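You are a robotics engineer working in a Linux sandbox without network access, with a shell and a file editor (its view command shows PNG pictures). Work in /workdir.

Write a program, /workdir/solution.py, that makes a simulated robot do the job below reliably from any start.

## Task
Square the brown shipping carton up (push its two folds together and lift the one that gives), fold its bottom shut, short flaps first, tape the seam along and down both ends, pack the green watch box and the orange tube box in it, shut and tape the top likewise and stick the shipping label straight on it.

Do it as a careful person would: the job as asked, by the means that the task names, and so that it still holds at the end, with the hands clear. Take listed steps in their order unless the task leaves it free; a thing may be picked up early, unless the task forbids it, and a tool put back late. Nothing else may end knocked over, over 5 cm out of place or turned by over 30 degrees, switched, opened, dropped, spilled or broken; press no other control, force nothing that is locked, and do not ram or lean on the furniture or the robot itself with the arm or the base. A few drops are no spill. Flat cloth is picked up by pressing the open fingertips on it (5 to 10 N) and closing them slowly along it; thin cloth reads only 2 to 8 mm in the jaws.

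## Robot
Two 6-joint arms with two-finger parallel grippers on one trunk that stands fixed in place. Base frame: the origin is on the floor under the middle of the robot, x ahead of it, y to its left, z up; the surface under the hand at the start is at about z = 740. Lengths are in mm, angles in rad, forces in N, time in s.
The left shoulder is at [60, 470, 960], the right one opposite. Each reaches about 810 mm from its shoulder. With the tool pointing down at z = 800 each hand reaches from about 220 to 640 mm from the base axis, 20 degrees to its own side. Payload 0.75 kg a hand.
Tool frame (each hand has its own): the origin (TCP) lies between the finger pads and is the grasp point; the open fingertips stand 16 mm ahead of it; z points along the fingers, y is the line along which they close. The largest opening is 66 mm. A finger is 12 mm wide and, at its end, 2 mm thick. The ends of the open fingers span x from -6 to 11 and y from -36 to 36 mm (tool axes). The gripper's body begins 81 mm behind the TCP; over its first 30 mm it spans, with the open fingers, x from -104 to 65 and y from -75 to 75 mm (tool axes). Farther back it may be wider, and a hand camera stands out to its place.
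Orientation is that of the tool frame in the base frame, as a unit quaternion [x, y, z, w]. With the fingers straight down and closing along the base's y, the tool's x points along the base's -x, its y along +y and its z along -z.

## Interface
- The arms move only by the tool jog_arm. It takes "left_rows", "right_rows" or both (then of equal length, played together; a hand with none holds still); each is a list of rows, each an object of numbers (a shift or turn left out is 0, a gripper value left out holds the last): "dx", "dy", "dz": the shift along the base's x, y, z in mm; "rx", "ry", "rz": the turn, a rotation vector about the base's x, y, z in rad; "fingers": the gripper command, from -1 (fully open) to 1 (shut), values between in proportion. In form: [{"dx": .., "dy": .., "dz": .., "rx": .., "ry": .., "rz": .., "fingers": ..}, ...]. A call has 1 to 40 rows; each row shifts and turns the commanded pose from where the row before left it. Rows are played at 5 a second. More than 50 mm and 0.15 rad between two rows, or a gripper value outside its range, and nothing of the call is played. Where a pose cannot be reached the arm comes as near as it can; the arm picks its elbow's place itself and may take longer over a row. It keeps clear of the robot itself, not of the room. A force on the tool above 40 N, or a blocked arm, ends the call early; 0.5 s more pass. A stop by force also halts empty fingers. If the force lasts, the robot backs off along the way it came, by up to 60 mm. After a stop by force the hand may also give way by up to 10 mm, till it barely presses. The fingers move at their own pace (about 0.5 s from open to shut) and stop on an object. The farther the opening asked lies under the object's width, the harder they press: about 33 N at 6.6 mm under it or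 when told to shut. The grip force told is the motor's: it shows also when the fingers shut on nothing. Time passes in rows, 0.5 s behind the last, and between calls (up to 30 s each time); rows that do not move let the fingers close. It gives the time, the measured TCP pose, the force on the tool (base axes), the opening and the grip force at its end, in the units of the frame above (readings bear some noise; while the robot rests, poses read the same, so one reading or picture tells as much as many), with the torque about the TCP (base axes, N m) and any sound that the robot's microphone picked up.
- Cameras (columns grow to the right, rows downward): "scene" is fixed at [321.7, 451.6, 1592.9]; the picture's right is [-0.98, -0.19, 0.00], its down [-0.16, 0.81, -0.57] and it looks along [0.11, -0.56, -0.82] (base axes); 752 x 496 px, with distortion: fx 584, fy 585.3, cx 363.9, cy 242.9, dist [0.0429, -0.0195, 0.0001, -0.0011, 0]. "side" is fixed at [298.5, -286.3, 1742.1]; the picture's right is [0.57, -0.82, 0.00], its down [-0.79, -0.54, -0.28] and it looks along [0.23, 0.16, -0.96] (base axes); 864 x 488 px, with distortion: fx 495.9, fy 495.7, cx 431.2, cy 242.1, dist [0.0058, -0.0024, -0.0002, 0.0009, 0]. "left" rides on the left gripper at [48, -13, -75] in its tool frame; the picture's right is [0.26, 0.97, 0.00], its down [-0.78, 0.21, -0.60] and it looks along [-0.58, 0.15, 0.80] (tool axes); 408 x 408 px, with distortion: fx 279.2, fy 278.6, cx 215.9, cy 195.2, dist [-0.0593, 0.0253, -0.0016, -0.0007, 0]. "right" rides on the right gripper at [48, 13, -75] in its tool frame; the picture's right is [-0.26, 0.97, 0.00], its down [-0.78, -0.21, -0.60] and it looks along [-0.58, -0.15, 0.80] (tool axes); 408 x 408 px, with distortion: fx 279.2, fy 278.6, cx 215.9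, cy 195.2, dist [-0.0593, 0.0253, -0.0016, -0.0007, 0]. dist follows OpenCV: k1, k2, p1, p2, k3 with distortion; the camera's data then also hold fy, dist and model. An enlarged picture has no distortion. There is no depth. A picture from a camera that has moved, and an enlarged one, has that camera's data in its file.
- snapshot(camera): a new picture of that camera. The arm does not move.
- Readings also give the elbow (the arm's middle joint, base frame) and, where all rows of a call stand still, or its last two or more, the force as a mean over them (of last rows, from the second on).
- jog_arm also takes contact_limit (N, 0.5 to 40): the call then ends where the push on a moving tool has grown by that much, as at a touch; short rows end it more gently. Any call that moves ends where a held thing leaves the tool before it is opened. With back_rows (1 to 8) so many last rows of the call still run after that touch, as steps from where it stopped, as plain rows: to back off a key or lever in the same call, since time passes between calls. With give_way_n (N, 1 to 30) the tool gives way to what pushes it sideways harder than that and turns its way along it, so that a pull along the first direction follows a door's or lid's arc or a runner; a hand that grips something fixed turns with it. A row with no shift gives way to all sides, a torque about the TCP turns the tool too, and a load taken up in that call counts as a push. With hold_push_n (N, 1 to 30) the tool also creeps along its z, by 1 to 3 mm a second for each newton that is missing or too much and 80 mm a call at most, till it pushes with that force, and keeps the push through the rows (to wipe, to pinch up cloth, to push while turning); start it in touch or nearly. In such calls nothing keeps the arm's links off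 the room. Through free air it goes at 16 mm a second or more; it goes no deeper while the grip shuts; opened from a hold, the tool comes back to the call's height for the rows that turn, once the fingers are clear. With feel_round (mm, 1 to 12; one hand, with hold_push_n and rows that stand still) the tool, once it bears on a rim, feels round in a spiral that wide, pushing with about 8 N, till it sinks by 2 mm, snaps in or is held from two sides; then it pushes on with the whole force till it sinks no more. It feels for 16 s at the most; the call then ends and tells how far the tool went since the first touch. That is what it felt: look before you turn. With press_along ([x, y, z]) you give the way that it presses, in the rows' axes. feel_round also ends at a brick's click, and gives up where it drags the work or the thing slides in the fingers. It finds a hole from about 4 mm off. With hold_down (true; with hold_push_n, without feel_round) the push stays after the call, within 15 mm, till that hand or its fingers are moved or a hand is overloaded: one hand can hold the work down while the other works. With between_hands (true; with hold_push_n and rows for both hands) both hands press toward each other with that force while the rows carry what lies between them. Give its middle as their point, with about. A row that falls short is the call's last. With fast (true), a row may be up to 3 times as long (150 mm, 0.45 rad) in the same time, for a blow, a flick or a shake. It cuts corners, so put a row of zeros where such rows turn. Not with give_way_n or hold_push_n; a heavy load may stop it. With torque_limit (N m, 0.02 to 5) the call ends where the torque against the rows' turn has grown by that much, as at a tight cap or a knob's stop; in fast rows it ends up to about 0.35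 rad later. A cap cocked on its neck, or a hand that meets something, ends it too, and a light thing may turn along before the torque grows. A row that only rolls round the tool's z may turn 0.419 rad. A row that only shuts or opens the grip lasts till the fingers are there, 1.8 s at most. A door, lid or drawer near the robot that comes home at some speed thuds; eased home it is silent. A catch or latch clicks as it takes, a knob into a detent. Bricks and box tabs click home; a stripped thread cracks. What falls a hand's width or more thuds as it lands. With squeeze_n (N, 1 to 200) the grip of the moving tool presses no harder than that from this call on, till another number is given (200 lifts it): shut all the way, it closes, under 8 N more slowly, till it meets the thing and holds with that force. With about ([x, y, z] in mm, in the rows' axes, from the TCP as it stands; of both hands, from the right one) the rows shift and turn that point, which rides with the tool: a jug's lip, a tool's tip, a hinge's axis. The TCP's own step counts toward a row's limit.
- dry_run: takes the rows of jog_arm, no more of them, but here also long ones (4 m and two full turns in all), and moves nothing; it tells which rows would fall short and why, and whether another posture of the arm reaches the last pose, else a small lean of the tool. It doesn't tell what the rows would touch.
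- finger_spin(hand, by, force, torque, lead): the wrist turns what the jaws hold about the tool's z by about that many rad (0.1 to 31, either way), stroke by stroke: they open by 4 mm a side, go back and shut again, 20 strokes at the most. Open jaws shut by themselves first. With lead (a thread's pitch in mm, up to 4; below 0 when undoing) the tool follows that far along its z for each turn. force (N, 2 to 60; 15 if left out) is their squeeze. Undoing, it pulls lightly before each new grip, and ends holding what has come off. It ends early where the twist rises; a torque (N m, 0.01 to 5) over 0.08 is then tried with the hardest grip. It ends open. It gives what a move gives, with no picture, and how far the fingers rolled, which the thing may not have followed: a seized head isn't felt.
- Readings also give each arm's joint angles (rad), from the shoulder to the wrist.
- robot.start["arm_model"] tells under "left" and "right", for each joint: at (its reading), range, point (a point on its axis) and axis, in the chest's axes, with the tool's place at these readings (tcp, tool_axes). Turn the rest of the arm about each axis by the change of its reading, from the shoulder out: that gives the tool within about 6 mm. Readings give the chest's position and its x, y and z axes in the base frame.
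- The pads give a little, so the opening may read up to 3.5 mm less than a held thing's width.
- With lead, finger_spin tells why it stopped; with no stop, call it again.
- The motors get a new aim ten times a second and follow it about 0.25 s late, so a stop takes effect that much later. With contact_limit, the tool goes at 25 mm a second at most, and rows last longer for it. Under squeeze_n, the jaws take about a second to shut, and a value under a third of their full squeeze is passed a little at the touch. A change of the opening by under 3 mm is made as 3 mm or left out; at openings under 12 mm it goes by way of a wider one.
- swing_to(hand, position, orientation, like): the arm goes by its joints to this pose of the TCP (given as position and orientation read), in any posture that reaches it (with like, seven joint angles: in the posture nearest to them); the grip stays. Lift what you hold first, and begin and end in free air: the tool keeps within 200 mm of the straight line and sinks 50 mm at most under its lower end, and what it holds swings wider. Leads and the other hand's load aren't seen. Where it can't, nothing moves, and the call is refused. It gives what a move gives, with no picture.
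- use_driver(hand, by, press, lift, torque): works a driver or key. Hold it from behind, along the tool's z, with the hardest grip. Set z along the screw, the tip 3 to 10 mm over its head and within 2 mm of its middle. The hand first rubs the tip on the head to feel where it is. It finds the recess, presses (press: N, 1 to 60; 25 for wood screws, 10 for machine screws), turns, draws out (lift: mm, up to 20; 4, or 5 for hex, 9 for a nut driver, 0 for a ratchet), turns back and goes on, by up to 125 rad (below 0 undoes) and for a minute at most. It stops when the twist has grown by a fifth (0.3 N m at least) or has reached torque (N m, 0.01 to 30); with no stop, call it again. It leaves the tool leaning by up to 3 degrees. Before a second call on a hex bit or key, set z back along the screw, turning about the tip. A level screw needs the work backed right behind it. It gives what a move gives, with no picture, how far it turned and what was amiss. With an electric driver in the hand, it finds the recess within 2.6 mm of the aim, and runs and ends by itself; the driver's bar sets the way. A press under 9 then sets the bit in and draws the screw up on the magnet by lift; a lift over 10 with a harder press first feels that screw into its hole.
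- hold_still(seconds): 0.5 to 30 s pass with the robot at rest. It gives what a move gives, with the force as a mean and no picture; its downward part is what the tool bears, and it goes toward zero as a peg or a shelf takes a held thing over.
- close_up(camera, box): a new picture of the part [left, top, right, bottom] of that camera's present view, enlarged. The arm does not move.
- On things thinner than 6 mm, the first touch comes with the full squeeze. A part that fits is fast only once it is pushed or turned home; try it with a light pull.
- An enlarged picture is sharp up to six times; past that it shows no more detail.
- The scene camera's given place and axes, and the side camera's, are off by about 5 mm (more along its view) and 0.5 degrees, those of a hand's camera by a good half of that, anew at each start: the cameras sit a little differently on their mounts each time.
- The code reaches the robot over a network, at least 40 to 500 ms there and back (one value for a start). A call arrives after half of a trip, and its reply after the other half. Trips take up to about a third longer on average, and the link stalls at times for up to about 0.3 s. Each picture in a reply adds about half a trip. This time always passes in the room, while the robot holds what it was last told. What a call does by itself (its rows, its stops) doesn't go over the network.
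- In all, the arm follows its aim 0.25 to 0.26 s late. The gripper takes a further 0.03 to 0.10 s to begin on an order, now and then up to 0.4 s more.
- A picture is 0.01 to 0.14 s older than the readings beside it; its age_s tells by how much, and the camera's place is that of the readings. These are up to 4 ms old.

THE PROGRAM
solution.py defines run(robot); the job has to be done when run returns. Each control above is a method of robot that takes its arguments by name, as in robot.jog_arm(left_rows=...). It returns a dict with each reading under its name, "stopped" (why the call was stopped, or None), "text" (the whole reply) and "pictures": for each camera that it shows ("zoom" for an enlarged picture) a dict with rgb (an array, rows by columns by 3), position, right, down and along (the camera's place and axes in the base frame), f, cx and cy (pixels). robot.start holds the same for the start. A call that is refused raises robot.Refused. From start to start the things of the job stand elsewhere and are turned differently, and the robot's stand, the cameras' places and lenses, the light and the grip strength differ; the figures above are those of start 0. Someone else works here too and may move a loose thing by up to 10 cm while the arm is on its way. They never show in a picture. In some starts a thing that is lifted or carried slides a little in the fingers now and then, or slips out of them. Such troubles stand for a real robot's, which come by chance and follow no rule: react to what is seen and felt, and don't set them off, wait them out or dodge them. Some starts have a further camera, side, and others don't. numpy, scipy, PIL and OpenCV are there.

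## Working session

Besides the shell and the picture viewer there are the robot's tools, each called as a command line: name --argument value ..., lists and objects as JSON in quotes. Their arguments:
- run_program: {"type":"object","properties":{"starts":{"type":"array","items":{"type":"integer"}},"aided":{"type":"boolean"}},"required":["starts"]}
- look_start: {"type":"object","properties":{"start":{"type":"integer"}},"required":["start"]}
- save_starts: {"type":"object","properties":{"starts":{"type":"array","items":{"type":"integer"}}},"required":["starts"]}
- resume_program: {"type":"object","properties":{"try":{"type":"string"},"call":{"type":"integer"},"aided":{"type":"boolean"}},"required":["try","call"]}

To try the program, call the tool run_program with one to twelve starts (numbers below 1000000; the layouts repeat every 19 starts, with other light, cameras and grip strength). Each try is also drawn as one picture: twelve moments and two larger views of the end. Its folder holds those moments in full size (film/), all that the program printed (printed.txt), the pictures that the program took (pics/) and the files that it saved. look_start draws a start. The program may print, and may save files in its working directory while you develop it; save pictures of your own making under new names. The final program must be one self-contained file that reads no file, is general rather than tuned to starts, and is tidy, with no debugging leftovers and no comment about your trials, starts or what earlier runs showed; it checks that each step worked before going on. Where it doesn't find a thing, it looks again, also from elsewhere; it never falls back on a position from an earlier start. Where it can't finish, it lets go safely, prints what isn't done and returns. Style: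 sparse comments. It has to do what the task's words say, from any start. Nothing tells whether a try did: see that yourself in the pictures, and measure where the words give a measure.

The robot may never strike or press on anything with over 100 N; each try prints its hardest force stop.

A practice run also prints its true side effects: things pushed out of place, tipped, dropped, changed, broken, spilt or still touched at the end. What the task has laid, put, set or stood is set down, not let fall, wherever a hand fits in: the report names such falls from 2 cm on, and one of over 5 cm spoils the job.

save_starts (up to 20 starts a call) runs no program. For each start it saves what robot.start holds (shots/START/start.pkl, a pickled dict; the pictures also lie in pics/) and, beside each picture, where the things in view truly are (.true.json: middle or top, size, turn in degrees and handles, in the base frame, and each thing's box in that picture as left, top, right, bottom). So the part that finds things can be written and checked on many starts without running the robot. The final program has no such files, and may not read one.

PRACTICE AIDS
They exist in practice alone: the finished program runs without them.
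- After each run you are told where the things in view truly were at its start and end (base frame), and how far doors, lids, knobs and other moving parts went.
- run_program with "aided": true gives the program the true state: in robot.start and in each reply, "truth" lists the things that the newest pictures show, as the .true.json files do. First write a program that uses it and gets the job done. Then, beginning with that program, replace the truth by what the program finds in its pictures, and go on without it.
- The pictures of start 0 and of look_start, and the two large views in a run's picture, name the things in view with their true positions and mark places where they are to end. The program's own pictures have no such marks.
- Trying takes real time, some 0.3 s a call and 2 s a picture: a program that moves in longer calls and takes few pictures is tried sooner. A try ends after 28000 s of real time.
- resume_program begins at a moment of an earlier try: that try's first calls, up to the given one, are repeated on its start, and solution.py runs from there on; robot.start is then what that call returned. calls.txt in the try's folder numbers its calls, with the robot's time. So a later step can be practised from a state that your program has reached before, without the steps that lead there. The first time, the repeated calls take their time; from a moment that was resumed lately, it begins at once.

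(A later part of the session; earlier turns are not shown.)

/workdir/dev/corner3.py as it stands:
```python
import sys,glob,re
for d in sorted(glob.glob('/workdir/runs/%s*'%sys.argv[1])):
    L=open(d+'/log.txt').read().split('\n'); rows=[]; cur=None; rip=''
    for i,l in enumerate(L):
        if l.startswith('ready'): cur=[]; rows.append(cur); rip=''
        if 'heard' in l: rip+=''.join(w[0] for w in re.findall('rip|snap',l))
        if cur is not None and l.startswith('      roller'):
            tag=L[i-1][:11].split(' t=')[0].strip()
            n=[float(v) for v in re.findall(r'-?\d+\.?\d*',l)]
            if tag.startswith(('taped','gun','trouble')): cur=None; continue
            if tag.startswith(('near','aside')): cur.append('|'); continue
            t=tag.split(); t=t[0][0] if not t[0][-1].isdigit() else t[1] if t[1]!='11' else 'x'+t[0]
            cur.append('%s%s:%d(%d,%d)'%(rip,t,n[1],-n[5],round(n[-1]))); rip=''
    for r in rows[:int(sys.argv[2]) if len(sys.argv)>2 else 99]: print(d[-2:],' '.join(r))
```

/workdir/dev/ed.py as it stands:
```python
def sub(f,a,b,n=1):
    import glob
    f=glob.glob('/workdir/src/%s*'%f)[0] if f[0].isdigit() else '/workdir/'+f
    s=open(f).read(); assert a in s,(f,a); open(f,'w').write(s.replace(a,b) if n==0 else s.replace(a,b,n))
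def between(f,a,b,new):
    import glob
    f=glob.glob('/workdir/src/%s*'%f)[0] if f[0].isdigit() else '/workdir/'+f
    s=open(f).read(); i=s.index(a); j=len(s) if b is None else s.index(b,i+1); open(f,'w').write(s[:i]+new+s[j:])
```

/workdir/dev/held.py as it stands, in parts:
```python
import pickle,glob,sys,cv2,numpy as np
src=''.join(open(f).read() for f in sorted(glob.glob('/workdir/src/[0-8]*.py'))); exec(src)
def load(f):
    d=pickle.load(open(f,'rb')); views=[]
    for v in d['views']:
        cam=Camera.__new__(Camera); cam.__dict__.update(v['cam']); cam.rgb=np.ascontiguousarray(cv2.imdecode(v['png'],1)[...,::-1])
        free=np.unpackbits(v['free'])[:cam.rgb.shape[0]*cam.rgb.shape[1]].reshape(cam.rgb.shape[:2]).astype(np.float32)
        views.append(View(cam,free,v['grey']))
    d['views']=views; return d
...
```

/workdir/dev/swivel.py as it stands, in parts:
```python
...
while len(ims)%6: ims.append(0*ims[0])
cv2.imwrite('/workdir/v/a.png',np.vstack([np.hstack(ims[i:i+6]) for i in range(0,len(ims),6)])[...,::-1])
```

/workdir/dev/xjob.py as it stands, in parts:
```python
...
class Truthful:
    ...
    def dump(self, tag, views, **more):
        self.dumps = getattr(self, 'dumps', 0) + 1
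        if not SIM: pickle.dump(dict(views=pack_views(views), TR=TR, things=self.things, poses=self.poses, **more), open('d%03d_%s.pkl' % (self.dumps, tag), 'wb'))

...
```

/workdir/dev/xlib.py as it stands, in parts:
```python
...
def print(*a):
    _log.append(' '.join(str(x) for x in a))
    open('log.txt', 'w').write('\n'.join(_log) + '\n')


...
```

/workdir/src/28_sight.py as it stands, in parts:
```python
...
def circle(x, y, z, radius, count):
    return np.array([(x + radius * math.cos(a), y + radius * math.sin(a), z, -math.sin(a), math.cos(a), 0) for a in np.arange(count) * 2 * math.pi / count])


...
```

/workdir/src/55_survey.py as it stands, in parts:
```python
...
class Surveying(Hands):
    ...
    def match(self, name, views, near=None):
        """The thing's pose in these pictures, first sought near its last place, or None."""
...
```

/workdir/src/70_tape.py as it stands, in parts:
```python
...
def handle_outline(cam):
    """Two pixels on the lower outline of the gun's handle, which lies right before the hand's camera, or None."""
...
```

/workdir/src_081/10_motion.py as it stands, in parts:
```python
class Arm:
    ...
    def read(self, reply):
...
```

```bash
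cd /workdir; grep -n "" runs/086_start90/log.txt | awk -F: '$1>0' | grep -n "ready" | head -3; awk '/^ready/{n++} n==1' runs/086_start90/log.txt | cut -c1-200 | head -70
```

```text
130:130:ready      t=545 L [ -4 -12   2] [-4  2 15] R [146   1 -66] [ 7  3 -4] op 0.0 22.3 [ 388 -106  922] yaw 4 tilt 0 skew 2 [90 88 90 90] [0 0 0 1]
223:223:ready      t=739 L [ -8 -21   2] [-3  1 16] R [145   2 -62] [ 1  0 -5] op 0.0 22.3 [ 388 -105  922] yaw 4 tilt 0 skew 2 [90 90 90 90] [0 1 0 1]
309:309:ready      t=939 L [ -8 -20   2] [-4  1 16] R [146   4 -62] [ 6  3 -3] op 0.0 22.3 [ 388 -105  922] yaw 4 tilt 0 skew 2 [90 90 90 90] [0 1 0 1]
ready      t=545 L [ -4 -12   2] [-4  2 15] R [146   1 -66] [ 7  3 -4] op 0.0 22.3 [ 388 -106  922] yaw 4 tilt 0 skew 2 [90 88 90 90] [0 0 0 1]
      roller [135   6 -63] off in gun [ -5 -10  -5] turn [-0.2  1.1 -2.2] T [0.1 0.1 0. ] gauge 25.0
116 -52 80 t=549 L [ -4 -12   2] [-4  2 15] R [119 -22 -57] [13  3 -4] op 0.0 23.3 [ 388 -106  922] yaw 4 tilt 0 skew 2 [90 88 90 90] [0 0 0 1]
      roller [122 -16 -55] off in gun [-1  4 -7] turn [-0.3  1.8  1.8] T [ 0.1 -0.8 -0. ] gauge 16.5
  NOTE heard: rip
116 -36 78 t=551 L [ -4 -12   2] [-4  3 15] R [119 -16 -40] [ 7  2 -7] op 0.0 23.3 [ 388 -106  922] yaw 4 tilt 0 skew 2 [90 88 90 90] [0 0 0 1]
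      roller [122 -11 -37] off in gun [-2  3 -5] turn [-0.2  1.3  1.6] T [ 0.  -0.7  0.1] gauge 7.9
  NOTE heard: rip
116 -20 75 t=554 L [ -4 -12   2] [-4  3 16] R [120  -4 -20] [11  4 -2] op 0.0 23.3 [ 388 -106  922] yaw 4 tilt 0 skew 2 [90 88 90 90] [0 0 0 1]
      roller [120   1 -18] off in gun [-2  0 -5] turn [-0.2  1.3  0.9] T [ 0.  -0.6  0. ] gauge 7.9
116 -5 72  t=556 L [ -4 -12   2] [-3  2 16] R [120  -2  -4] [11  3 -2] op 0.0 23.3 [ 388 -106  922] yaw 4 tilt 0 skew 2 [90 88 90 90] [0 0 0 1]
      roller [121   2   0] off in gun [-3  2 -5] turn [-0.2  1.1  1.7] T [-0.  -0.6  0. ] gauge 7.9
  NOTE heard: rip
123 6 72   t=558 L [ -4 -12   2] [-3  1 14] R [111  -1  12] [-1 -2 -4] op 0.0 23.3 [ 388 -106  922] yaw 4 tilt 0 skew 2 [90 88 90 90] [0 0 0 1]
      roller [110   5  14] off in gun [-2  0 -6] turn [-0.3  1.8  0.8] T [ 0.  -0.5 -0.1] gauge 7.4
122 16 72  t=560 L [ -4 -12   2] [-3  1 16] R [103  -2  15] [ 0  1 -4] op 0.0 22.5 [ 388 -106  922] yaw 4 tilt 0 skew 2 [90 88 90 90] [0 0 0 1]
      roller [92  4 17] off in gun [ -4 -10  -7] turn [-0.4  2.1 -2.2] T [ 0.1  0.  -0.1] gauge 8.7
  NOTE heard: rip
111 11 72  t=562 L [ -3 -12   2] [-4  0 14] R [99 -5 13] [5 3 4] op 0.0 22.5 [ 388 -106  922] yaw 4 tilt 0 skew 2 [90 90 90 90] [0 0 0 1]
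      roller [90  1 14] off in gun [-3 -8 -6] turn [-0.3  1.8 -1.6] T [ 0.1 -0.   0. ] gauge 8.6
  NOTE heard: rip
70 11 72   t=565 L [ -3 -12   2] [-3  1 15] R [66 -4 14] [4 1 5] op 0.0 22.5 [ 388 -106  922] yaw 4 tilt 0 skew 2 [90 90 90 90] [0 0 0 1]
      roller [58  2 14] off in gun [-3 -8 -6] turn [-0.4  1.9 -1.5] T [ 0.  -0.1  0.1] gauge 8.6
aside      t=570 L [ 7 51  3] [ 1  0 15] R [65 -4 14] [3 3 4] op 0.0 22.5 [ 388 -105  922] yaw 4 tilt 0 skew 2 [90 90 90 90] [0 1 0 1]
      roller [57  2 14] off in gun [-3 -8 -6] turn [-0.4  2.  -1.5] T [ 0.  -0.1  0.1] gauge 8.6
  NOTE heard: rip
36 11 72   t=572 L [ 7 51  3] [ 2  1 15] R [32 -9 14] [4 3 4] op 0.0 22.5 [ 388 -105  922] yaw 4 tilt 0 skew 2 [90 90 90 90] [0 1 0 1]
      roller [24 -3 14] off in gun [-3 -7 -6] turn [-0.4  2.  -1.3] T [-0.  -0.   0.1] gauge 18.5
  NOTE heard: rip
3 11 72    t=575 L [ 7 51  3] [ 1  2 16] R [ -2 -19  14] [4 3 4] op 0.0 22.5 [ 388 -105  922] yaw 4 tilt 0 skew 2 [90 90 90 90] [0 1 0 1]
      roller [-12 -13  14] off in gun [-3 -9 -5] turn [-0.4  2.1 -1.9] T [-0.1 -0.   0.1] gauge 25.0
  NOTE heard: rip
-30 11 72  t=578 L [ 7 51  2] [ 1  2 14] R [-34 -25  14] [5 2 4] op 0.0 22.5 [ 388 -105  922] yaw 4 tilt 0 skew 2 [90 90 90 90] [0 1 0 1]
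      roller [-44 -21  14] off in gun [-3 -9 -5] turn [-0.4  2.1 -2. ] T [-0.   0.   0.1] gauge 19.3
  NOTE heard: snap, rip
-63 11 72  t=581 L [ 8 51  3] [ 3 -1 16] R [-68 -19  14] [4 2 4] op 0.0 22.5 [ 388 -106  922] yaw 4 tilt 0 skew 2 [90 90 90 90] [0 0 0 1]
      roller [-78 -14  14] off in gun [-3 -9 -5] turn [-0.4  2.1 -2. ] T [-0.1 -0.   0.1] gauge 9.9
  NOTE heard: rip
-97 11 72  t=584 L [ 7 51  3] [ 2  0 16] R [-109  -12    5] [ 3  2 -3] op 0.0 22.5 [ 388 -106  922] yaw 4 tilt 0 skew 2 [90 90 90 90] [0 0 0 1]
      roller [-117   -6    5] off in gun [-3 -8 -5] turn [-0.4  2.4 -1.7] T [-0.   0.2  0.1] gauge 8.9
after      t=597 L [ 7 51  3] [ 2 -1 15] R [-132    0   30] [ 1 -2 -5] op 0.0 22.5 [ 388 -106  922] yaw 4 tilt 0 skew 2 [90 90 90 90] [0 0 0 1]
      roller [-139    1   23] off in gun [-3 -9 -1] turn [-0.3  1.4 -1.9] T [-0.   0.3  0.1] gauge 7.4
  TAPE seam not heard
-132 27 24 t=598 L [ 7 51  3] [ 3  0 16] R [-132   -1   30] [ 1  0 -2] op 0.0 22.5 [ 388 -106  922] yaw 4 tilt 0 skew 2 [90 90 90 90] [0 0 0 1]
      roller [-140    0   22] off in gun [ -4 -11  -2] turn [-0.3  1.8 -2.2] T [-0.   0.4  0.1] gauge 7.4
-132 -4 24 t=601 L [ 7 51  3] [ 2 -1 16] R [-132    1   -4] [ 0  0 -2] op 0.0 22.5 [ 388 -106  922] yaw 4 tilt 0 skew 2 [90 90 90 90] [0 0 0 1]
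      roller [-139    4  -11] off in gun [-4 -9 -3] turn [-0.3  1.9 -1.8] T [-0.1  0.4  0.1] gauge 7.4
  NOTE heard: rip
-116 -4 24 t=604 L [ 8 51  3] [ 3 -1 15] R [-112   -4   -2] [-6  4 -4] op 0.0 22.5 [ 388 -106  922] yaw 4 tilt 0 skew 2 [90 90 90 90] [0 0 0 1]
      roller [-120   -5  -10] off in gun [ -4 -10   0] turn [-0.2  0.9 -2.2] T [ 0.   0.9 -0. ] gauge 6.1
-116 -4 24 t=606 L [ 8 51  2] [ 2  0 15] R [-111    1   -8] [-7 -4 -4] op 0.0 22.7 [ 388 -106  922] yaw 4 tilt 0 skew 2 [90 90 90 90] [0 0 0 1]
      roller [-121   -1  -18] off in gun [ -5 -14   2] turn [-0.1  0.7 -3.4] T [-0.   0.9 -0.1] gauge 5.8
  NOTE heard: rip
-116 -19 24 t=608 L [ 8 51  2] [ 3  0 15] R [-110   -1  -20] [-7  0 -2] op 0.0 22.9 [ 388 -106  922] yaw 4 tilt 0 skew 2 [90 90 90 90] [0 0 0 1]
      roller [-120   -4  -31] off in gun [ -4 -14   3] turn [-0.1  0.4 -3.2] T [-0.   1.2  0.2] gauge 5.5
  NOTE heard: rip
-116 -34 24 t=610 L [ 7 51  2] [ 4  0 16] R [-111   -3  -35] [-8 -1 -1] op 0.0 22.9 [ 388 -106  922] yaw 4 tilt 0 skew 2 [90 90 90 90] [0 0 0 1]
      roller [-121   -6  -46] off in gun [ -5 -14   3] turn [-0.1  0.4 -3.3] T [-0.1  1.2  0.1] gauge 5.5
-116 -48 24 t=612 L [ 7 51  2] [ 2  0 15] R [-111   -4  -49] [-7  0 -1] op 0.0 22.9 [ 388 -106  922] yaw 4 tilt 0 skew 2 [90 90 90 90] [0 0 0 1]
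      roller [-121   -8  -60] off in gun [ -4 -14   4] turn [-0.   0.1 -3.2] T [-0.1  1.   0.1] gauge 5.5
near leg   t=612 L [ 7 51  2] [ 2  0 15] R [-111   -4  -49] [-7  0 -1] op 0.0 22.9 [ 388 -106  922] yaw 4 tilt 0 skew 2 [90 90 90 90] [0 0 0 1]
      roller [-121   -8  -60] off in gun [ -4 -14   4] turn [-0.   0.1 -3.2] T [-0.1  1.   0.1] gauge 5.5
  NOTE heard: snap
taped      t=616 L [ 7 51  3] [ 1  0 16] R [-147   -6   49] [ 1  1 -7] op 0.0 22.7 [ 388 -106  922] yaw 4 tilt 0 skew 2 [90 90 90 90] [0 0 0 1]
      roller [-156   -7   40] off in gun [ -5 -13   2] turn [-0.2  0.9 -2.8] T [0.  0.3 0.1] gauge 5.5
  TAPE (False,)
gun down   t=627 L [ 7 51  2] [ 1  0 15] op 0.0 22.1 [ 388 -105  922] yaw 4 tilt 0 skew 2 [90 90 90 90] [0 1 0 1]
  fit  views 3 clear 0.36 shown 3.0 err [ 1 -1  0] -0 skew 0 [0 0 0 0]
seen       t=652 R [ -68 -124   40] [ 1  0 -2] op 0.0 65.7 [ 388 -104  922] yaw 4 tilt 0 skew 2 [90 90 90 90] [0 2 0 0]
  choose left push room 20.0 (0, -1) [0.92 0.56 1.38 0.96 0.55 0.22]
```

```bash
cd /workdir; for s in 86 87 88 89 91 92 93 94 99; do python3 dev/corner3.py 086_start$s 8 ; done | sed 's/(\(-\?[0-9]*\),\(-\?[0-9]*\))/(\1,\2)/g' | cut -c1-420; ls runs/086_start90/pics | wc -l; ls runs/086_start90/pics | sed -n 100,130p; du -sh runs; df -h /workdir | tail -1
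```

```text
86 r:2(-2,0) -52:6(-2,1) r-36:2(-2,0) r-20:3(-2,0) r-5:3(-2,0) 6:5(0,1) r16:-1(-2,1) 16:5(1,1) x106:3(-3,0) rx70:9(-1,0) | rx36:0(-2,0) rx3:-3(-2,0) rx-30:-2(-2,0) rx-63:0(-1,0) rx-97:-1(-2,-2) a:-10(-9,-4) 27:1(-8,-4) -4:1(-10,-4) r-4:-11(-18,-11) r-4:-5(-20,-11) -19:-6(-20,-11) r-34:-5(-19,-11) -48:-7(-20,-11) |
86 r:0(-2,0) r-52:7(1,2) -52:4(1,1) sr-36:6(1,1) r-20:5(1,1) r-5:5(0,1) r6:3(0,0) 16:3(1,0) 16:3(-1,-1) 20:5(-3,-2) x105:6(-4,25) rx70:-15(-3,-3) | x36:-7(-5,-5) srx3:-5(-9,-9) rx-30:-6(-15,-12) rx-63:-4(-17,-16) rx-97:-8(-18,-21) a:-22(-22,-22) 27:3(-22,-23) -4:7(-22,-23) -4:-14(-31,-25) -4:-19(-50,-25) -4:-19(-52,-25) s-19:-25(-56,-25) -34:-27(-54,-25) -48:-28(-59,-25) |
86 r:5(-1,0) r-52:7(-1,1) sr-36:6(-1,0) r-20:4(-1,0) r-5:8(-1,0) r6:3(-2,0) 16:6(0,1) 16:8(1,0) x106:8(0,0) rx70:6(-1,0) | rx36:1(1,0) rx3:0(0,0) rx-30:-1(0,0) rx-63:-2(0,-1) rx-97:-1(-1,-1) a:-8(-6,-3) 27:4(-5,-3) -4:3(-3,-3) r-4:-12(-18,-10) -19:-10(-18,-11) r-34:-10(-20,-10) sr-48:-9(-19,-12) |
87 r:3(0,-6) -52:9(-3,-6) r-36:8(-4,-6) r-20:10(-2,-6) r-5:12(-2,-7) r6:13(-2,-7) 16:9(-2,-6) 16:12(0,-19) x107:19(-6,-8) rx70:12(-6,-8) | rrx36:3(-7,-8) rx3:-2(-7,-8) rx-30:1(-4,-9) rx-63:6(-5,-7) rx-97:0(-6,-9) a:-9(-7,-9) 27:5(-8,-9) -4:9(-8,-9) r-4:-3(-14,-13) r-19:-4(-18,-14) r-34:-2(-17,-14) -48:-7(-21,-14) |
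87 r:-2(-2,-17) r-52:14(-2,-10) sr-36:12(-2,-8) r-20:10(-3,-10) r-5:10(-4,-9) r6:9(-3,-6) 16:6(-1,-8) 16:13(1,-25) x110:18(-9,-9) rx70:9(-10,-9) | rx36:-1(-11,-9) rx3:-1(-10,-9) rx-30:-2(-11,-9) rx-63:-1(-10,-9) rx-97:-4(-10,-10) a:-12(-12,-11) 27:5(-10,-11) -4:6(-13,-10) r-4:-2(-15,-13) r-19:-4(-16,-13) r-34:-3(-16,-13) sr-48:-3(-16,-13) |
88 r:6(3,4) -52:6(6,6) r-36:2(5,6) r-20:4(8,6) r-5:3(4,6) 6:6(7,6) 16:8(10,2) rx109:9(10,3) rx70:9(8,10) | rx36:1(8,3) rx3:3(8,11) rx-30:-3(7,10) rx-63:-5(5,11) rx-97:-6(6,10) a:5(5,4) 27:8(4,3) -4:6(3,3) r-4:2(0,3) r-19:-2(-2,3) r-34:-4(-2,3) -48:-5(-2,3) |
88 r:10(10,13) r-52:3(11,16) sr-36:-1(13,16) -20:-2(12,16) r-5:-3(11,16) r6:1(11,16) 16:-5(8,13) 16:-3(9,13) 20:-3(8,14) x108:0(5,9) rx70:1(4,9) | rx36:-5(3,6) rx3:-2(3,6) rx-30:-5(1,6) rx-63:-3(2,6) rx-97:-9(0,4) a:-3(-4,2) 27:-1(-5,4) -4:-1(-3,2) r-4:-3(-7,1) -4:-2(-8,-1) -19:-1(-8,-1) r-34:-5(-8,-1) sr-48:-6(-9,-1) |
89 r:-2(-3,0) -52:0(-3,0) r-36:0(-2,4) r-20:-1(-4,0) r-5:-1(-4,0) r6:3(-2,0) 16:-1(-4,0) 16:0(-2,1) 20:2(-1,-1) 24:5(-3,0) x107:5(-3,10) rx70:-7(-3,0) | rx36:-6(-4,-1) rx3:-3(-3,-1) rx-30:-4(-3,-2) rx-63:-4(-3,-2) rx-97:-3(-4,-2) a:-6(-5,-4) 27:1(-5,-4) -4:7(-4,-4) r-4:-7(-16,-10) -19:-11(-20,-13) r-34:-7(-20,-13) -48:-8(-21,-13) |
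89 r:-3(-2,-1) r-52:0(-2,0) sr-36:-2(-4,0) r-20:3(-3,0) r-5:0(-3,0) r6:-1(-3,0) 16:-3(-3,0) 16:-1(-1,1) 20:0(-1,0) 24:1(-2,11) x108:-1(-2,-1) rx70:3(-1,0) | rx36:-3(-2,0) rx3:-6(-3,0) rx-30:-4(-3,0) rx-63:-5(-3,0) rx-97:-3(-2,-2) a:-7(-4,-3) 27:6(-2,-3) -4:4(-5,-3) r-4:-5(-12,-10) r-19:-4(-14,-11) r-34:-4(-15,-10) sr-48:-5(-15,-11) |
91 r:4(3,7) -52:1(7,10) r-36:-1(6,11) r-20:0(8,11) r-5:-2(6,11) r6:-1(8,12) 16:-1(10,13) 16:-2(11,20) 20:-2(13,23) 24:-7(12,22) x112:-5(16,23) rx70:-6(14,23) | rx36:-7(14,23) rx3:-11(12,23) rx-30:-11(13,23) rx-63:-12(12,23) rx-97:-12(13,23) a:13(13,-1) 27:18(13,-1) -4:19(13,-1) -4:18(11,-1) -19:12(11,1) -34:10(11,4) -48:7(11,-2) |
91 r:1(0,6) -52:-1(6,9) r-36:0(7,9) -20:-1(5,10) r-5:-2(5,10) 6:0(8,10) 16:0(7,6) r16:4(9,7) x111:1(7,7) rx70:5(6,7) | rx36:-3(7,7) rx3:-6(3,6) rx-30:-5(3,7) rx-63:-3(4,7) rx-97:-7(2,7) a:3(2,7) 27:3(2,7) -4:1(2,7) r-4:-1(0,5) r-19:-1(1,5) r-34:-4(0,5) -48:-5(1,5) |
91 r:5(5,6) r-52:5(7,9) sr-36:-2(6,10) r-20:0(8,10) r-5:2(7,11) r6:-1(10,10) 16:0(9,8) 16:0(10,10) 20:3(13,8) 24:10(11,-25) x111:36(10,5) x70:15(7,6)
91 r:1(0,4) r-52:1(5,7) sr-36:1(3,7) r-20:-1(4,7) r-5:-1(5,7) r6:3(6,7) 16:1(5,4) x109:1(4,4) rx70:0(0,5) | rx36:-7(-1,3) rx3:-6(-1,25) x-30:-25(-1,25) x-63:-27(-1,2) sx-97:-10(-5,-2) a:-10(-9,-4) 27:3(-7,-4) -4:1(-9,-4) r-4:-1(-11,-8) r-4:2(-14,-10) -19:-5(-15,-11) r-34:-5(-16,-11) sr-48:-4(-15,-11) |
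91 r:11(9,12) r-52:7(13,15) sr-36:0(12,16) r-20:1(14,16) r-5:2(12,16) r6:-1(13,16) 16:4(12,12) x110:6(13,11) rx70:7(13,10) | rx36:2(12,12) rx3:-2(11,12) rx-30:-2(10,10) rx-63:0(13,10) rx-97:-5(10,10) a:6(10,13) 27:0(9,13) -4:0(9,13) r-4:-6(7,11) r-19:-5(8,11) r-34:-8(5,11) sr-48:-6(8,11) |
92 r:1(2,2) -52:0(3,4) r-36:0(3,5) r-20:5(5,5) -5:3(5,5) 6:2(6,5) r16:4(7,6) 16:4(7,7) x110:4(8,7) rx70:4(7,6) | rx36:-2(7,6) rx3:-4(4,6) rx-30:-6(2,5) rx-63:-4(2,4) rx-97:-6(2,4) a:-4(-2,3) 27:1(0,3) -4:4(-2,3) r-4:-4(-6,1) r-19:-4(-4,1) r-34:-7(-5,1) -48:-9(-7,1) |
92 r:1(0,0) r-52:3(2,1) sr-36:6(3,1) r-20:7(4,1) r-5:6(2,2) 6:7(4,1) 16:4(3,3) 16:5(7,2) 20:5(5,1) 24:14(6,-1) rx111:15(1,2) rx70:1(-1,2) | rx36:-5(-2,0) rx3:-4(-3,0) rx-30:-2(-3,0) rx-63:-1(-2,-1) rx-97:-3(-3,-1) a:-4(-5,-3) 27:5(-4,-2) -4:4(-5,-3) r-4:-1(-10,-6) r-19:-7(-13,-7) r-34:-7(-15,-6) sr-48:-6(-15,-7) |
93 r:5(0,-18) -52:21(0,-5) r-36:14(-1,-3) r-20:6(-1,-3) r-5:8(0,-3) r6:8(-2,-2) 16:3(-1,-2) 16:4(0,-4) 20:11(0,-9) x106:16(1,-7) rx70:15(0,-6) | rx36:8(1,-7) rx3:4(-3,-7) rx-30:5(-1,-8) rx-63:7(0,-8) rx-97:3(-4,-6) a:-8(-7,-6) 27:6(-5,-6) -4:6(-6,-6) r-4:-1(-14,-10) r-19:-5(-16,-12) r-34:-6(-17,-12) -48:-4(-15,-12) |
93 r:10(11,-16) -52:27(13,7) -36:17(18,19) r-20:4(17,-1) r-5:17(16,0) 6:19(16,2) 16:17(16,19) 16:5(20,19) 20:3(17,19) rx110:4(19,19) rx70:3(17,19) | rx36:2(18,19) rx3:0(19,19) rx-30:-2(19,19) rx-63:-1(19,19) rx-97:-2(19,19) a:18(18,19) 27:8(19,19) -4:8(20,19) r-4:2(14,19) r-19:-1(17,19) r-34:-6(15,19) sr-48:-5(16,19) |
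94 r:15(13,20) -52:2(18,24) r-36:-1(17,23) -20:-2(18,23) r-5:0(19,23) r6:0(18,23) 16:2(19,25) 16:2(22,24) x112:0(20,25) rx70:1(21,24) | rx36:-3(20,25) rx3:-4(20,25) rx-30:-4(18,24) rx-63:-4(18,25) rx-97:-7(19,24) a:19(16,24) 27:3(16,24) -4:4(18,24) r-4:-3(15,23) r-19:-4(14,23) r-34:-4(15,23) -48:-5(14,23) |
94 r:1(-1,1) r-52:4(0,3) sr-36:1(0,5) r-20:2(0,4) r-5:2(1,4) r6:3(0,5) 16:-1(1,4) 16:-1(2,5) 20:3(2,3) 24:7(1,25) x106:-13(-1,25) x70:-19(0,2)
94 r:7(3,5) r-52:2(3,7) sr-36:3(4,8) r-20:4(5,6) r-5:4(5,8) r6:4(4,6) 16:4(4,6) x106:2(3,5) rx70:3(2,5) | rrx36:-2(1,25) rx3:-24(-1,4) x-30:-7(0,2) x-63:-6(-5,-3) sx-97:-13(-14,-10) a:-22(-22,-24) 27:7(-22,-25) -4:12(-21,-24) -4:3(-21,-25) r-4:1(-29,-25) -4:-1(-35,-25) sr-19:-12(-39,-25) r-34:-18(-43,-25) -48:-15(-47,-25) |
94 r:5(3,6) r-52:3(6,8) sr-36:4(7,8) r-20:4(6,8) r-5:5(8,9) r6:0(4,7) 16:2(5,7) x105:3(5,7) rx70:1(3,4) | rx36:-3(1,4) rx3:-4(1,4) rx-30:-4(0,3) rx-63:-2(0,2) rx-97:-3(0,2) a:-5(-6,1) 27:-4(-8,1) -4:0(-6,1) r-4:-7(-13,-4) r-19:-9(-14,-5) r-34:-9(-14,-5) sr-48:-8(-14,-6) |
99 r:21(20,25) r-52:0(22,25) r-36:0(23,25) -20:0(23,25) r-5:-3(21,25) r6:0(21,25) 16:0(23,25) 16:2(24,25) x111:2(24,25) rx70:4(23,25) | rx44:-1(23,25) rx19:-4(24,25) rx-5:-5(24,25) rx-31:-5(24,25) rx-56:-3(24,25) a:22(25,25) x-56:1(23,25) rx-76:-2(27,25) rx-97:-2(28,25) 27:2(27,25) -4:2(27,25) r-4:5(29,25) r-19:1(27,25) r-34:-1(27,25) -48:-1(26,25) |
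99 r:4(3,10) r-52:2(5,11) sr-36:-2(6,11) r-20:-5(6,10) r-5:-1(6,11) r6:1(8,11) 16:-4(8,12) 16:-5(7,11) 20:0(6,11) x108:2(4,11) rx70:-4(4,25) | rx41:-26(-2,3) x13:-13(-6,-2) x-15:-10(-11,-12) sx-44:-11(-20,-24) x-72:-10(-31,-25) a:-32(-31,-25) x-72:-19(-44,-25) x-84:-23(-46,-25) x-97:-42(-63,-25) 27:-27(-56,-25) -4:-27(-55,-25) -4:-36(-56,-25) -4:-34(-65,-25) -4:-35(-73,-25) -19:-51(-75,-25) -34:-58(-81,-25) -48:-63(-
99 r:4(2,9) r-52:1(3,9) sr-36:-3(3,9) r-20:-2(4,11) r-5:-3(4,11) r6:-4(3,9) 16:-5(3,10) 16:-3(4,9) x108:-1(0,25) rx70:-20(-3,2) | x41:-13(-5,-2) x13:-13(-12,-9) sx-15:-10(-16,-18) x-44:-9(-25,-25) x-72:-10(-33,-25) a:-34(-32,-25) x-72:-20(-48,-25) x-84:-23(-47,-25) x-97:-44(-65,-25) 27:-38(-65,-25) -4:-35(-65,-25) -4:-44(-65,-25) -4:-41(-72,-25) -4:-43(-78,-25) -19:-59(-83,-25) -34:-63(-86,-25) -48:-67(-89,-25) |
99 r:3(0,25) rsr-52:-14(4,13) -36:-6(5,14) r-20:-2(6,14) r-5:-4(5,14) r6:-4(7,12) 16:-2(7,14) x111:-3(8,14) rx70:-1(8,13) | rx41:-6(7,12) rx13:-4(8,25) rx-15:-17(8,25) x-44:-20(7,25) x-72:-20(6,12) a:5(6,12) srx-72:1(7,10) x-84:-7(6,10) rx-97:-8(6,10) 27:-2(6,11) -4:-3(4,11) r-4:-1(5,10) r-19:-6(3,10) r-34:-8(3,10) sr-48:-9(3,10) |
99 r:1(1,25) r-52:-12(8,15) sr-36:-4(9,15) -20:-2(9,15) r-5:-2(9,15) r6:-2(8,15) 16:-3(9,25) 16:-12(10,14) x110:-7(3,6) rx70:1(1,7) | rx41:-4(2,5) rx13:-5(2,5) rx-15:-4(2,5) rx-44:-7(1,5) rx-72:-6(1,5) a:-2(0,5) x-72:2(0,6) x-84:-6(1,9) rx-97:-11(3,9) 27:-4(4,10) -4:-4(3,10) r-4:-5(3,10) r-19:-8(2,10) r-34:-10(2,9) sr-48:-8(2,9) |
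3382
1014_zoom.png
1015_zoom.json
1015_zoom.png
1016_left.json
1016_left.png
1017_right.json
1017_right.png
1034_right.json
1034_right.png
1036_right.json
1036_right.png
1038_right.json
1038_right.png
1040_right.json
1040_right.png
1042_right.json
1042_right.png
1044_right.json
1044_right.png
1046_right.json
1046_right.png
1048_right.json
1048_right.png
1050_right.json
1050_right.png
1053_right.json
1053_right.png
1055_right.json
1055_right.png
1057_right.json
1057_right.png
12G	runs
/dev/vda        252G   14G   68G  17% /
```

```bash
cd /workdir; cat runs/086_start90/pics/1034_right.json | head -c 900; echo; cat > dev/gdata.py <<'P'
import sys,glob,re,json,pickle
rows=[]
for d in sorted(glob.glob('/workdir/runs/08[3-9]_*')+glob.glob('/workdir/runs/09*_*')):
    try: L=open(d+'/log.txt').read().split('\n')
    except: continue
    P=[]
    for f in glob.glob(d+'/pics/*_right.json'):
        j=json.load(open(f)); P.append((j.get('time_s',j.get('taken_s')),f[:-5]+'.png'))
    P.sort(); n=0
    for i,l in enumerate(L):
        if l.startswith('      roller') and 'gauge' in l:
            tag,t=re.match(r'(.*?) +t=(\d+)',L[i-1]).groups()
            if tag=='ready': n+=1
            if tag.startswith(('taped','gun','trouble','near','aside')): continue
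            v=[float(v) for v in re.findall(r'-?\d+\.?\d*',l)]
            c=[p for p in P if abs(p[0]-float(t))<0.9]
            if c: rows.append(dict(run=d.split('/')[-1],n=n,tag=tag,f=min(c,key=lambda p:abs(p[0]-float(t)))[1],true=-v[5],off=v[3:6],turn=v[6:9],old=v[-1],y=v[1]))
pickle.dump(rows,open('/workdir/dev/gdata.pkl','wb')); print(len(rows))
P
python3 dev/gdata.py
```

```text
{"position": [547.0, -111.8, 1134.9], "right": [0.9854, -0.1467, -0.0865], "down": [-0.161, -0.968, -0.1925], "along": [-0.0555, 0.2036, -0.9775], "f": 279.2, "cx": 215.9, "cy": 195.2, "fy": 278.6, "dist": [-0.0593, 0.0253, -0.0016, -0.0007, 0], "model": "radial", "age_s": 0.126}Traceback (most recent call last):
  File "/workdir/dev/gdata.py", line 16, in <module>
    c=[p for p in P if abs(p[0]-float(t))<0.9]
                           ~~~~^~~~~~~~~
TypeError: unsupported operand type(s) for -: 'NoneType' and 'float'
```

```bash
cd /workdir; sed -n 230,250p runs/086_start90/calls.txt | cut -c1-150; ls runs/086_start90/pics | grep png | sort -n | sed -n 105,125p
```

```text
230 451.5 s jog_arm
231 453.8 s jog_arm
232 454.2 s close_up
233 454.8 s close_up
234 455.5 s snapshot
235 461.2 s jog_arm
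236 466.0 s jog_arm
237 466.3 s close_up
238 466.9 s close_up
239 467.5 s snapshot
240 469.0 s jog_arm
241 470.2 s jog_arm
242 471.3 s jog_arm
243 472.8 s jog_arm
244 474.1 s jog_arm
245 475.5 s jog_arm
246 476.8 s jog_arm
247 478.2 s jog_arm
248 479.6 s jog_arm
249 480.8 s jog_arm
250 482.2 s jog_arm
345_right.png
347_right.png
350_right.png
352_right.png
355_right.png
357_right.png
359_right.png
365_right.png
367_right.png
369_right.png
371_right.png
373_right.png
375_right.png
378_right.png
380_right.png
395_zoom.png
396_zoom.png
397_right.png
400_zoom.png
401_zoom.png
423_zoom.png
```

```bash
cd /workdir; python3 - <<'P'
exec(open('dev/ed.py').read())
between('dev/gdata.py',"    for f in glob.glob(d+'/pics","    P.sort()","""    T={int(l.split()[0]):float(l.split()[1]) for l in open(d+'/calls.txt') if l.split() and l.split()[0].isdigit()}
    for f in glob.glob(d+'/pics/*_right.png'):
        k=int(f.split('/')[-1].split('_')[0])
        if k in T: P.append((T[k],f))
""")
P
python3 dev/gdata.py; python3 - <<'P'
import pickle,numpy as np,cv2,json,glob
exec(''.join(open(f).read() for f in sorted(glob.glob('/workdir/src/[0-8]*.py'))))
R=pickle.load(open('/workdir/dev/gdata.pkl','rb'))
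import collections
for run in sorted({r['run'] for r in R}):
    e=np.array([r['old']-r['true'] for r in R if r['run']==run and abs(r['true'])<24]); print(run,len(e),np.percentile(e,[0,5,25,50,75,95,100]).round())
def show(rs):
    ims=[]
    for r in rs:
        im=cv2.imread(r['f']); cam=type('C',(),dict(rgb=im[...,::-1].copy())); e=handle_outline(cam)
        if e is not None:
            for p in e: cv2.circle(im,(int(p[0]),int(p[1])),4,(0,255,0),1)
        cv2.putText(im,'%s %s t%d g%d'%(r['run'][-2:],r['tag'],r['true'],r['old']),(5,15),0,0.5,(0,255,255),1); ims.append(im)
    while len(ims)%4: ims.append(0*ims[0])
    cv2.imwrite('/workdir/v/a.png',np.vstack([np.hstack(ims[i:i+4]) for i in range(0,len(ims),4)]))
pick=lambda run,n,tag:[r for r in R if r['run'].endswith(run) and r['n']==n and r['tag'].startswith(tag)][0]
show([pick('90',1,'ready'),pick('90',1,'3 11'),pick('90',1,'70 11'),pick('91',1,'3 11'),pick('91',1,'after'),pick('93',2,'ready'),pick('93',2,'116 -20'),pick('93',2,'3 11'),pick('87',2,'ready'),pick('87',2,'3 11'),pick('94',3,'36 11'),pick('86',1,'116 -20')])
P
```

```text
488
084_start76 18 [-2. -2.  0.  1.  2.  4.  7.]
085_start76 11 [-2. -1.  1.  2.  2.  4.  5.]
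086_start86 14 [ 0.  0.  2.  4.  9. 16. 29.]
086_start87 10 [-5. -4. -2.  1.  3.  6.  7.]
086_start88 15 [-1. -1.  1.  3.  5.  8.  8.]
086_start89 14 [0. 0. 2. 3. 6. 8. 8.]
086_start90 289 [-5. -4. -1.  1.  7. 23. 25.]
086_start91 31 [-14. -14.  -0.   3.   4.   5.   7.]
086_start92 15 [-1. -1.  0.  2.  5.  8.  8.]
086_start93 12 [-9. -5. -1.  0.  2.  4.  5.]
086_start94 19 [-2.  1.  2.  5.  8.  9.  9.]
086_start99 12 [-4.  0.  6.  6.  7.  9.  9.]Traceback (most recent call last):
  File "<stdin>", line 17, in <module>
  File "<stdin>", line 16, in <lambda>
IndexError: list index out of range
```

View /workdir/v/a.png

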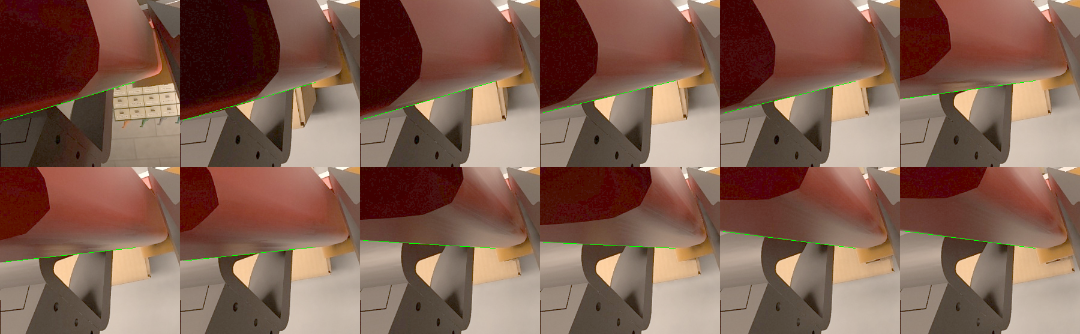

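```bash
cd /workdir; grep -n "^34[0-9] \|^35[0-9] " runs/086_start90/calls.txt | cut -c1-60 | head -12;  ls runs/086_start90/pics | grep right.png | sort -n | sed -n 40,62p | tr '\n' ' '; grep -n " 54[3-9]\.\| 55[0-9]\." runs/086_start90/calls.txt; head -3 runs/086_start90/calls.txt
```

```text
340:340 624.0 s jog_arm
341:341 625.1 s jog_arm
342:342 627.4 s jog_arm
343:343 630.3 s jog_arm
344:344 633.6 s jog_arm
345:345 636.5 s jog_arm
346:346 638.4 s jog_arm
347:347 641.7 s jog_arm
348:348 644.7 s jog_arm
349:349 646.4 s swing_to
350:350 651.6 s jog_arm
351:351 652.0 s close_up
359_right.png 365_right.png 367_right.png 369_right.png 371_right.png 373_right.png 375_right.png 378_right.png 380_right.png 397_right.png 425_right.png 430_right.png 437_right.png 455_right.png 457_right.png 459_right.png 461_right.png 463_right.png 465_right.png 467_right.png 470_right.png 472_right.png 475_right.png 287:287 543.0 s jog_arm
288:288 544.1 s jog_arm
289:289 545.4 s jog_arm
290:290 545.8 s snapshot
291:291 549.0 s jog_arm
292:292 549.4 s snapshot
293:293 551.3 s jog_arm
294:294 551.6 s snapshot
295:295 553.6 s jog_arm
296:296 554.0 s snapshot
297:297 555.8 s jog_arm
298:298 556.2 s snapshot
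299:299 558.0 s jog_arm
300:300 558.3 s snapshot
301:301 559.8 s jog_arm
1 2.8 s jog_arm
2 6.4 s jog_arm
3 6.8 s snapshot
```

```bash
cd /workdir; python3 - <<'P'
exec(open('dev/ed.py').read())
between('dev/gdata.py',"    T={int","    P.sort()","""    T=[float(l.split()[1]) for l in open(d+'/calls.txt') if l.split()[3:4]==['snapshot']]
    F=sorted([f for f in glob.glob(d+'/pics/*.png') if 'zoom' not in f and not f.split('/')[-1].startswith('000')],key=lambda f:int(f.split('/')[-1].split('_')[0]))
    if len(T)!=len(F): print(d,len(T),len(F))
    P=[(t,f) for t,f in zip(T[::-1],F[::-1]) if 'right' in f]
""")
P
python3 dev/gdata.py; cat > dev/gshow.py <<'P'
import pickle,numpy as np,cv2,json,glob
exec(''.join(open(f).read() for f in sorted(glob.glob('/workdir/src/[0-8]*.py'))))
R=pickle.load(open('/workdir/dev/gdata.pkl','rb'))
def show(rs,fn=None,n=4):
    ims=[]
    for r in rs:
        im=cv2.imread(r['f']); cam=type('C',(),dict(rgb=im[...,::-1].copy())); e=(fn or handle_outline)(cam)
        if e is not None:
            for p in e: cv2.circle(im,(int(p[0]),int(p[1])),4,(0,255,0),1)
        cv2.putText(im,'%s %s t%d g%d'%(r['run'][-2:],r['tag'],r['true'],r['old']),(5,15),0,0.5,(0,255,255),1); ims.append(im)
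    while len(ims)%n: ims.append(0*ims[0])
    cv2.imwrite('/workdir/v/a.png',np.vstack([np.hstack(ims[i:i+n]) for i in range(0,len(ims),n)]))
pick=lambda run,n,tag:[r for r in R if r['run'].endswith(run) and r['n']==n and r['tag'].startswith(tag)][0]
P
python3 - <<'P'
exec(open('/workdir/dev/gshow.py').read())
for run in sorted({r['run'] for r in R}):
    e=np.array([r['old']-r['true'] for r in R if r['run']==run and abs(r['true'])<24]); print(run,len(e),np.percentile(e,[0,5,25,50,75,95,100]).round())
show([pick('90',1,'ready'),pick('90',1,'3 11'),pick('90',1,'70 11'),pick('91',1,'3 11'),pick('91',1,'after'),pick('93',2,'ready'),pick('93',2,'116 -20'),pick('93',2,'3 11'),pick('87',2,'ready'),pick('87',2,'3 11'),pick('94',3,'36 11'),pick('86',1,'116 -20')])
P
```

```text
/workdir/runs/083_start76 56 21
/workdir/runs/084_start76 108 73
/workdir/runs/085_start76 98 63
1524
084_start76 49 [-2. -1.  1.  2.  3.  5.  7.]
085_start76 44 [-4. -4. -1.  0.  2.  3.  5.]
086_start86 65 [-3. -1.  0.  2.  3.  9. 29.]
086_start87 44 [-26. -14.  -5.  -2.   1.   3.   7.]
086_start88 45 [-8. -4.  2.  4.  5.  8.  9.]
086_start89 48 [-1.  0.  1.  3.  4.  8. 13.]
086_start90 772 [-6. -4. -1.  3.  8. 23. 26.]
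086_start91 101 [-36. -12.   0.   3.   5.  10.  26.]
086_start92 46 [-7. -4. -0.  2.  3.  8.  9.]
086_start93 46 [-27. -18.  -6.  -1.   1.   4.   5.]
086_start94 73 [-4. -0.  2.  4.  6.  9. 26.]
086_start99 87 [-4.  2.  4.  6.  7. 18. 25.]
```

View /workdir/v/a.png

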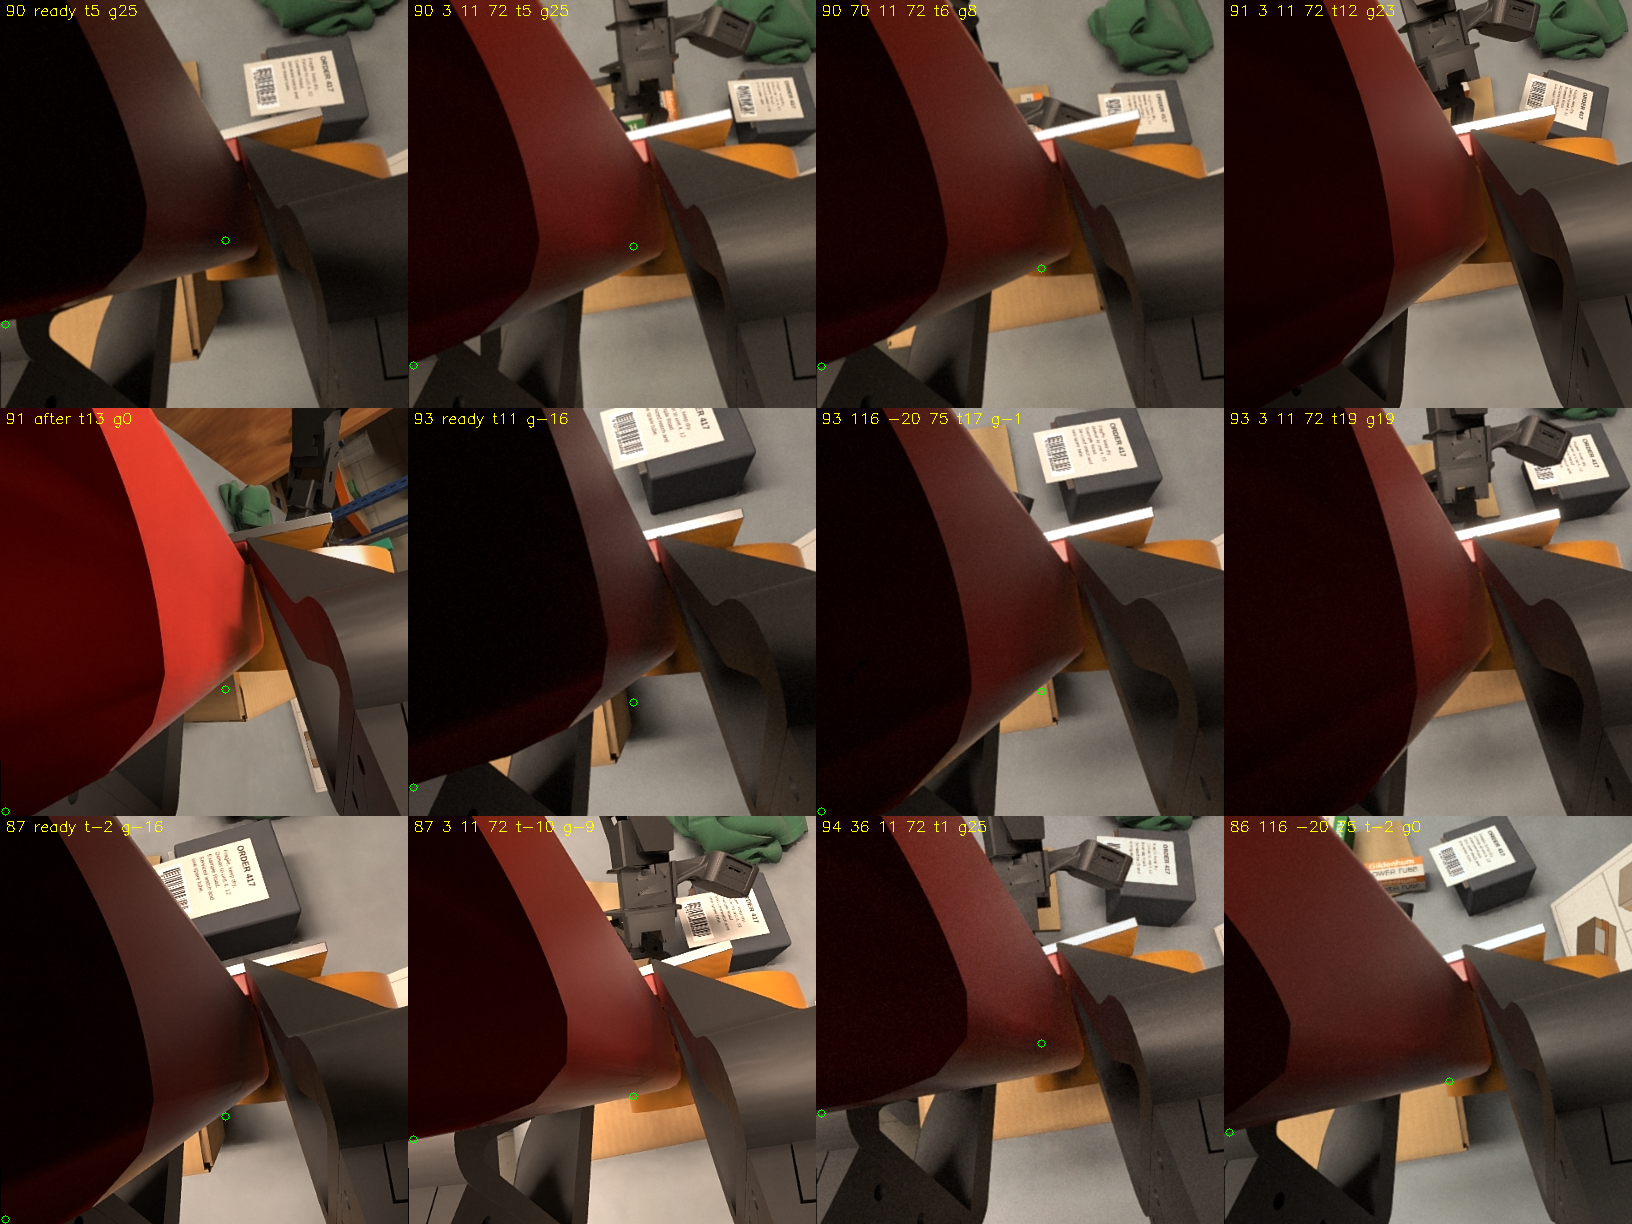

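save_starts --starts '[76,86,87,88,89,90,91,92,93,94,99]'

```text
shots/76: start.pkl, pics/000_scene.true.json, pics/000_right.true.json, pics/000_left.true.json, pics/000_side.true.json
shots/86: start.pkl, pics/000_scene.true.json, pics/000_right.true.json, pics/000_left.true.json, pics/000_side.true.json
shots/87: start.pkl, pics/000_scene.true.json, pics/000_right.true.json, pics/000_left.true.json, pics/000_side.true.json
shots/88: start.pkl, pics/000_scene.true.json, pics/000_right.true.json, pics/000_left.true.json, pics/000_side.true.json
shots/89: start.pkl, pics/000_scene.true.json, pics/000_right.true.json, pics/000_left.true.json, pics/000_side.true.json
shots/90: start.pkl, pics/000_scene.true.json, pics/000_right.true.json, pics/000_left.true.json, pics/000_side.true.json
shots/91: start.pkl, pics/000_scene.true.json, pics/000_right.true.json, pics/000_left.true.json, pics/000_side.true.json
shots/92: start.pkl, pics/000_scene.true.json, pics/000_right.true.json, pics/000_left.true.json, pics/000_side.true.json
shots/93: start.pkl, pics/000_scene.true.json, pics/000_right.true.json, pics/000_left.true.json, pics/000_side.true.json
shots/94: start.pkl, pics/000_scene.true.json, pics/000_right.true.json, pics/000_left.true.json, pics/000_side.true.json
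shots/99: start.pkl, pics/000_scene.true.json, pics/000_right.true.json, pics/000_left.true.json, pics/000_side.true.json
```

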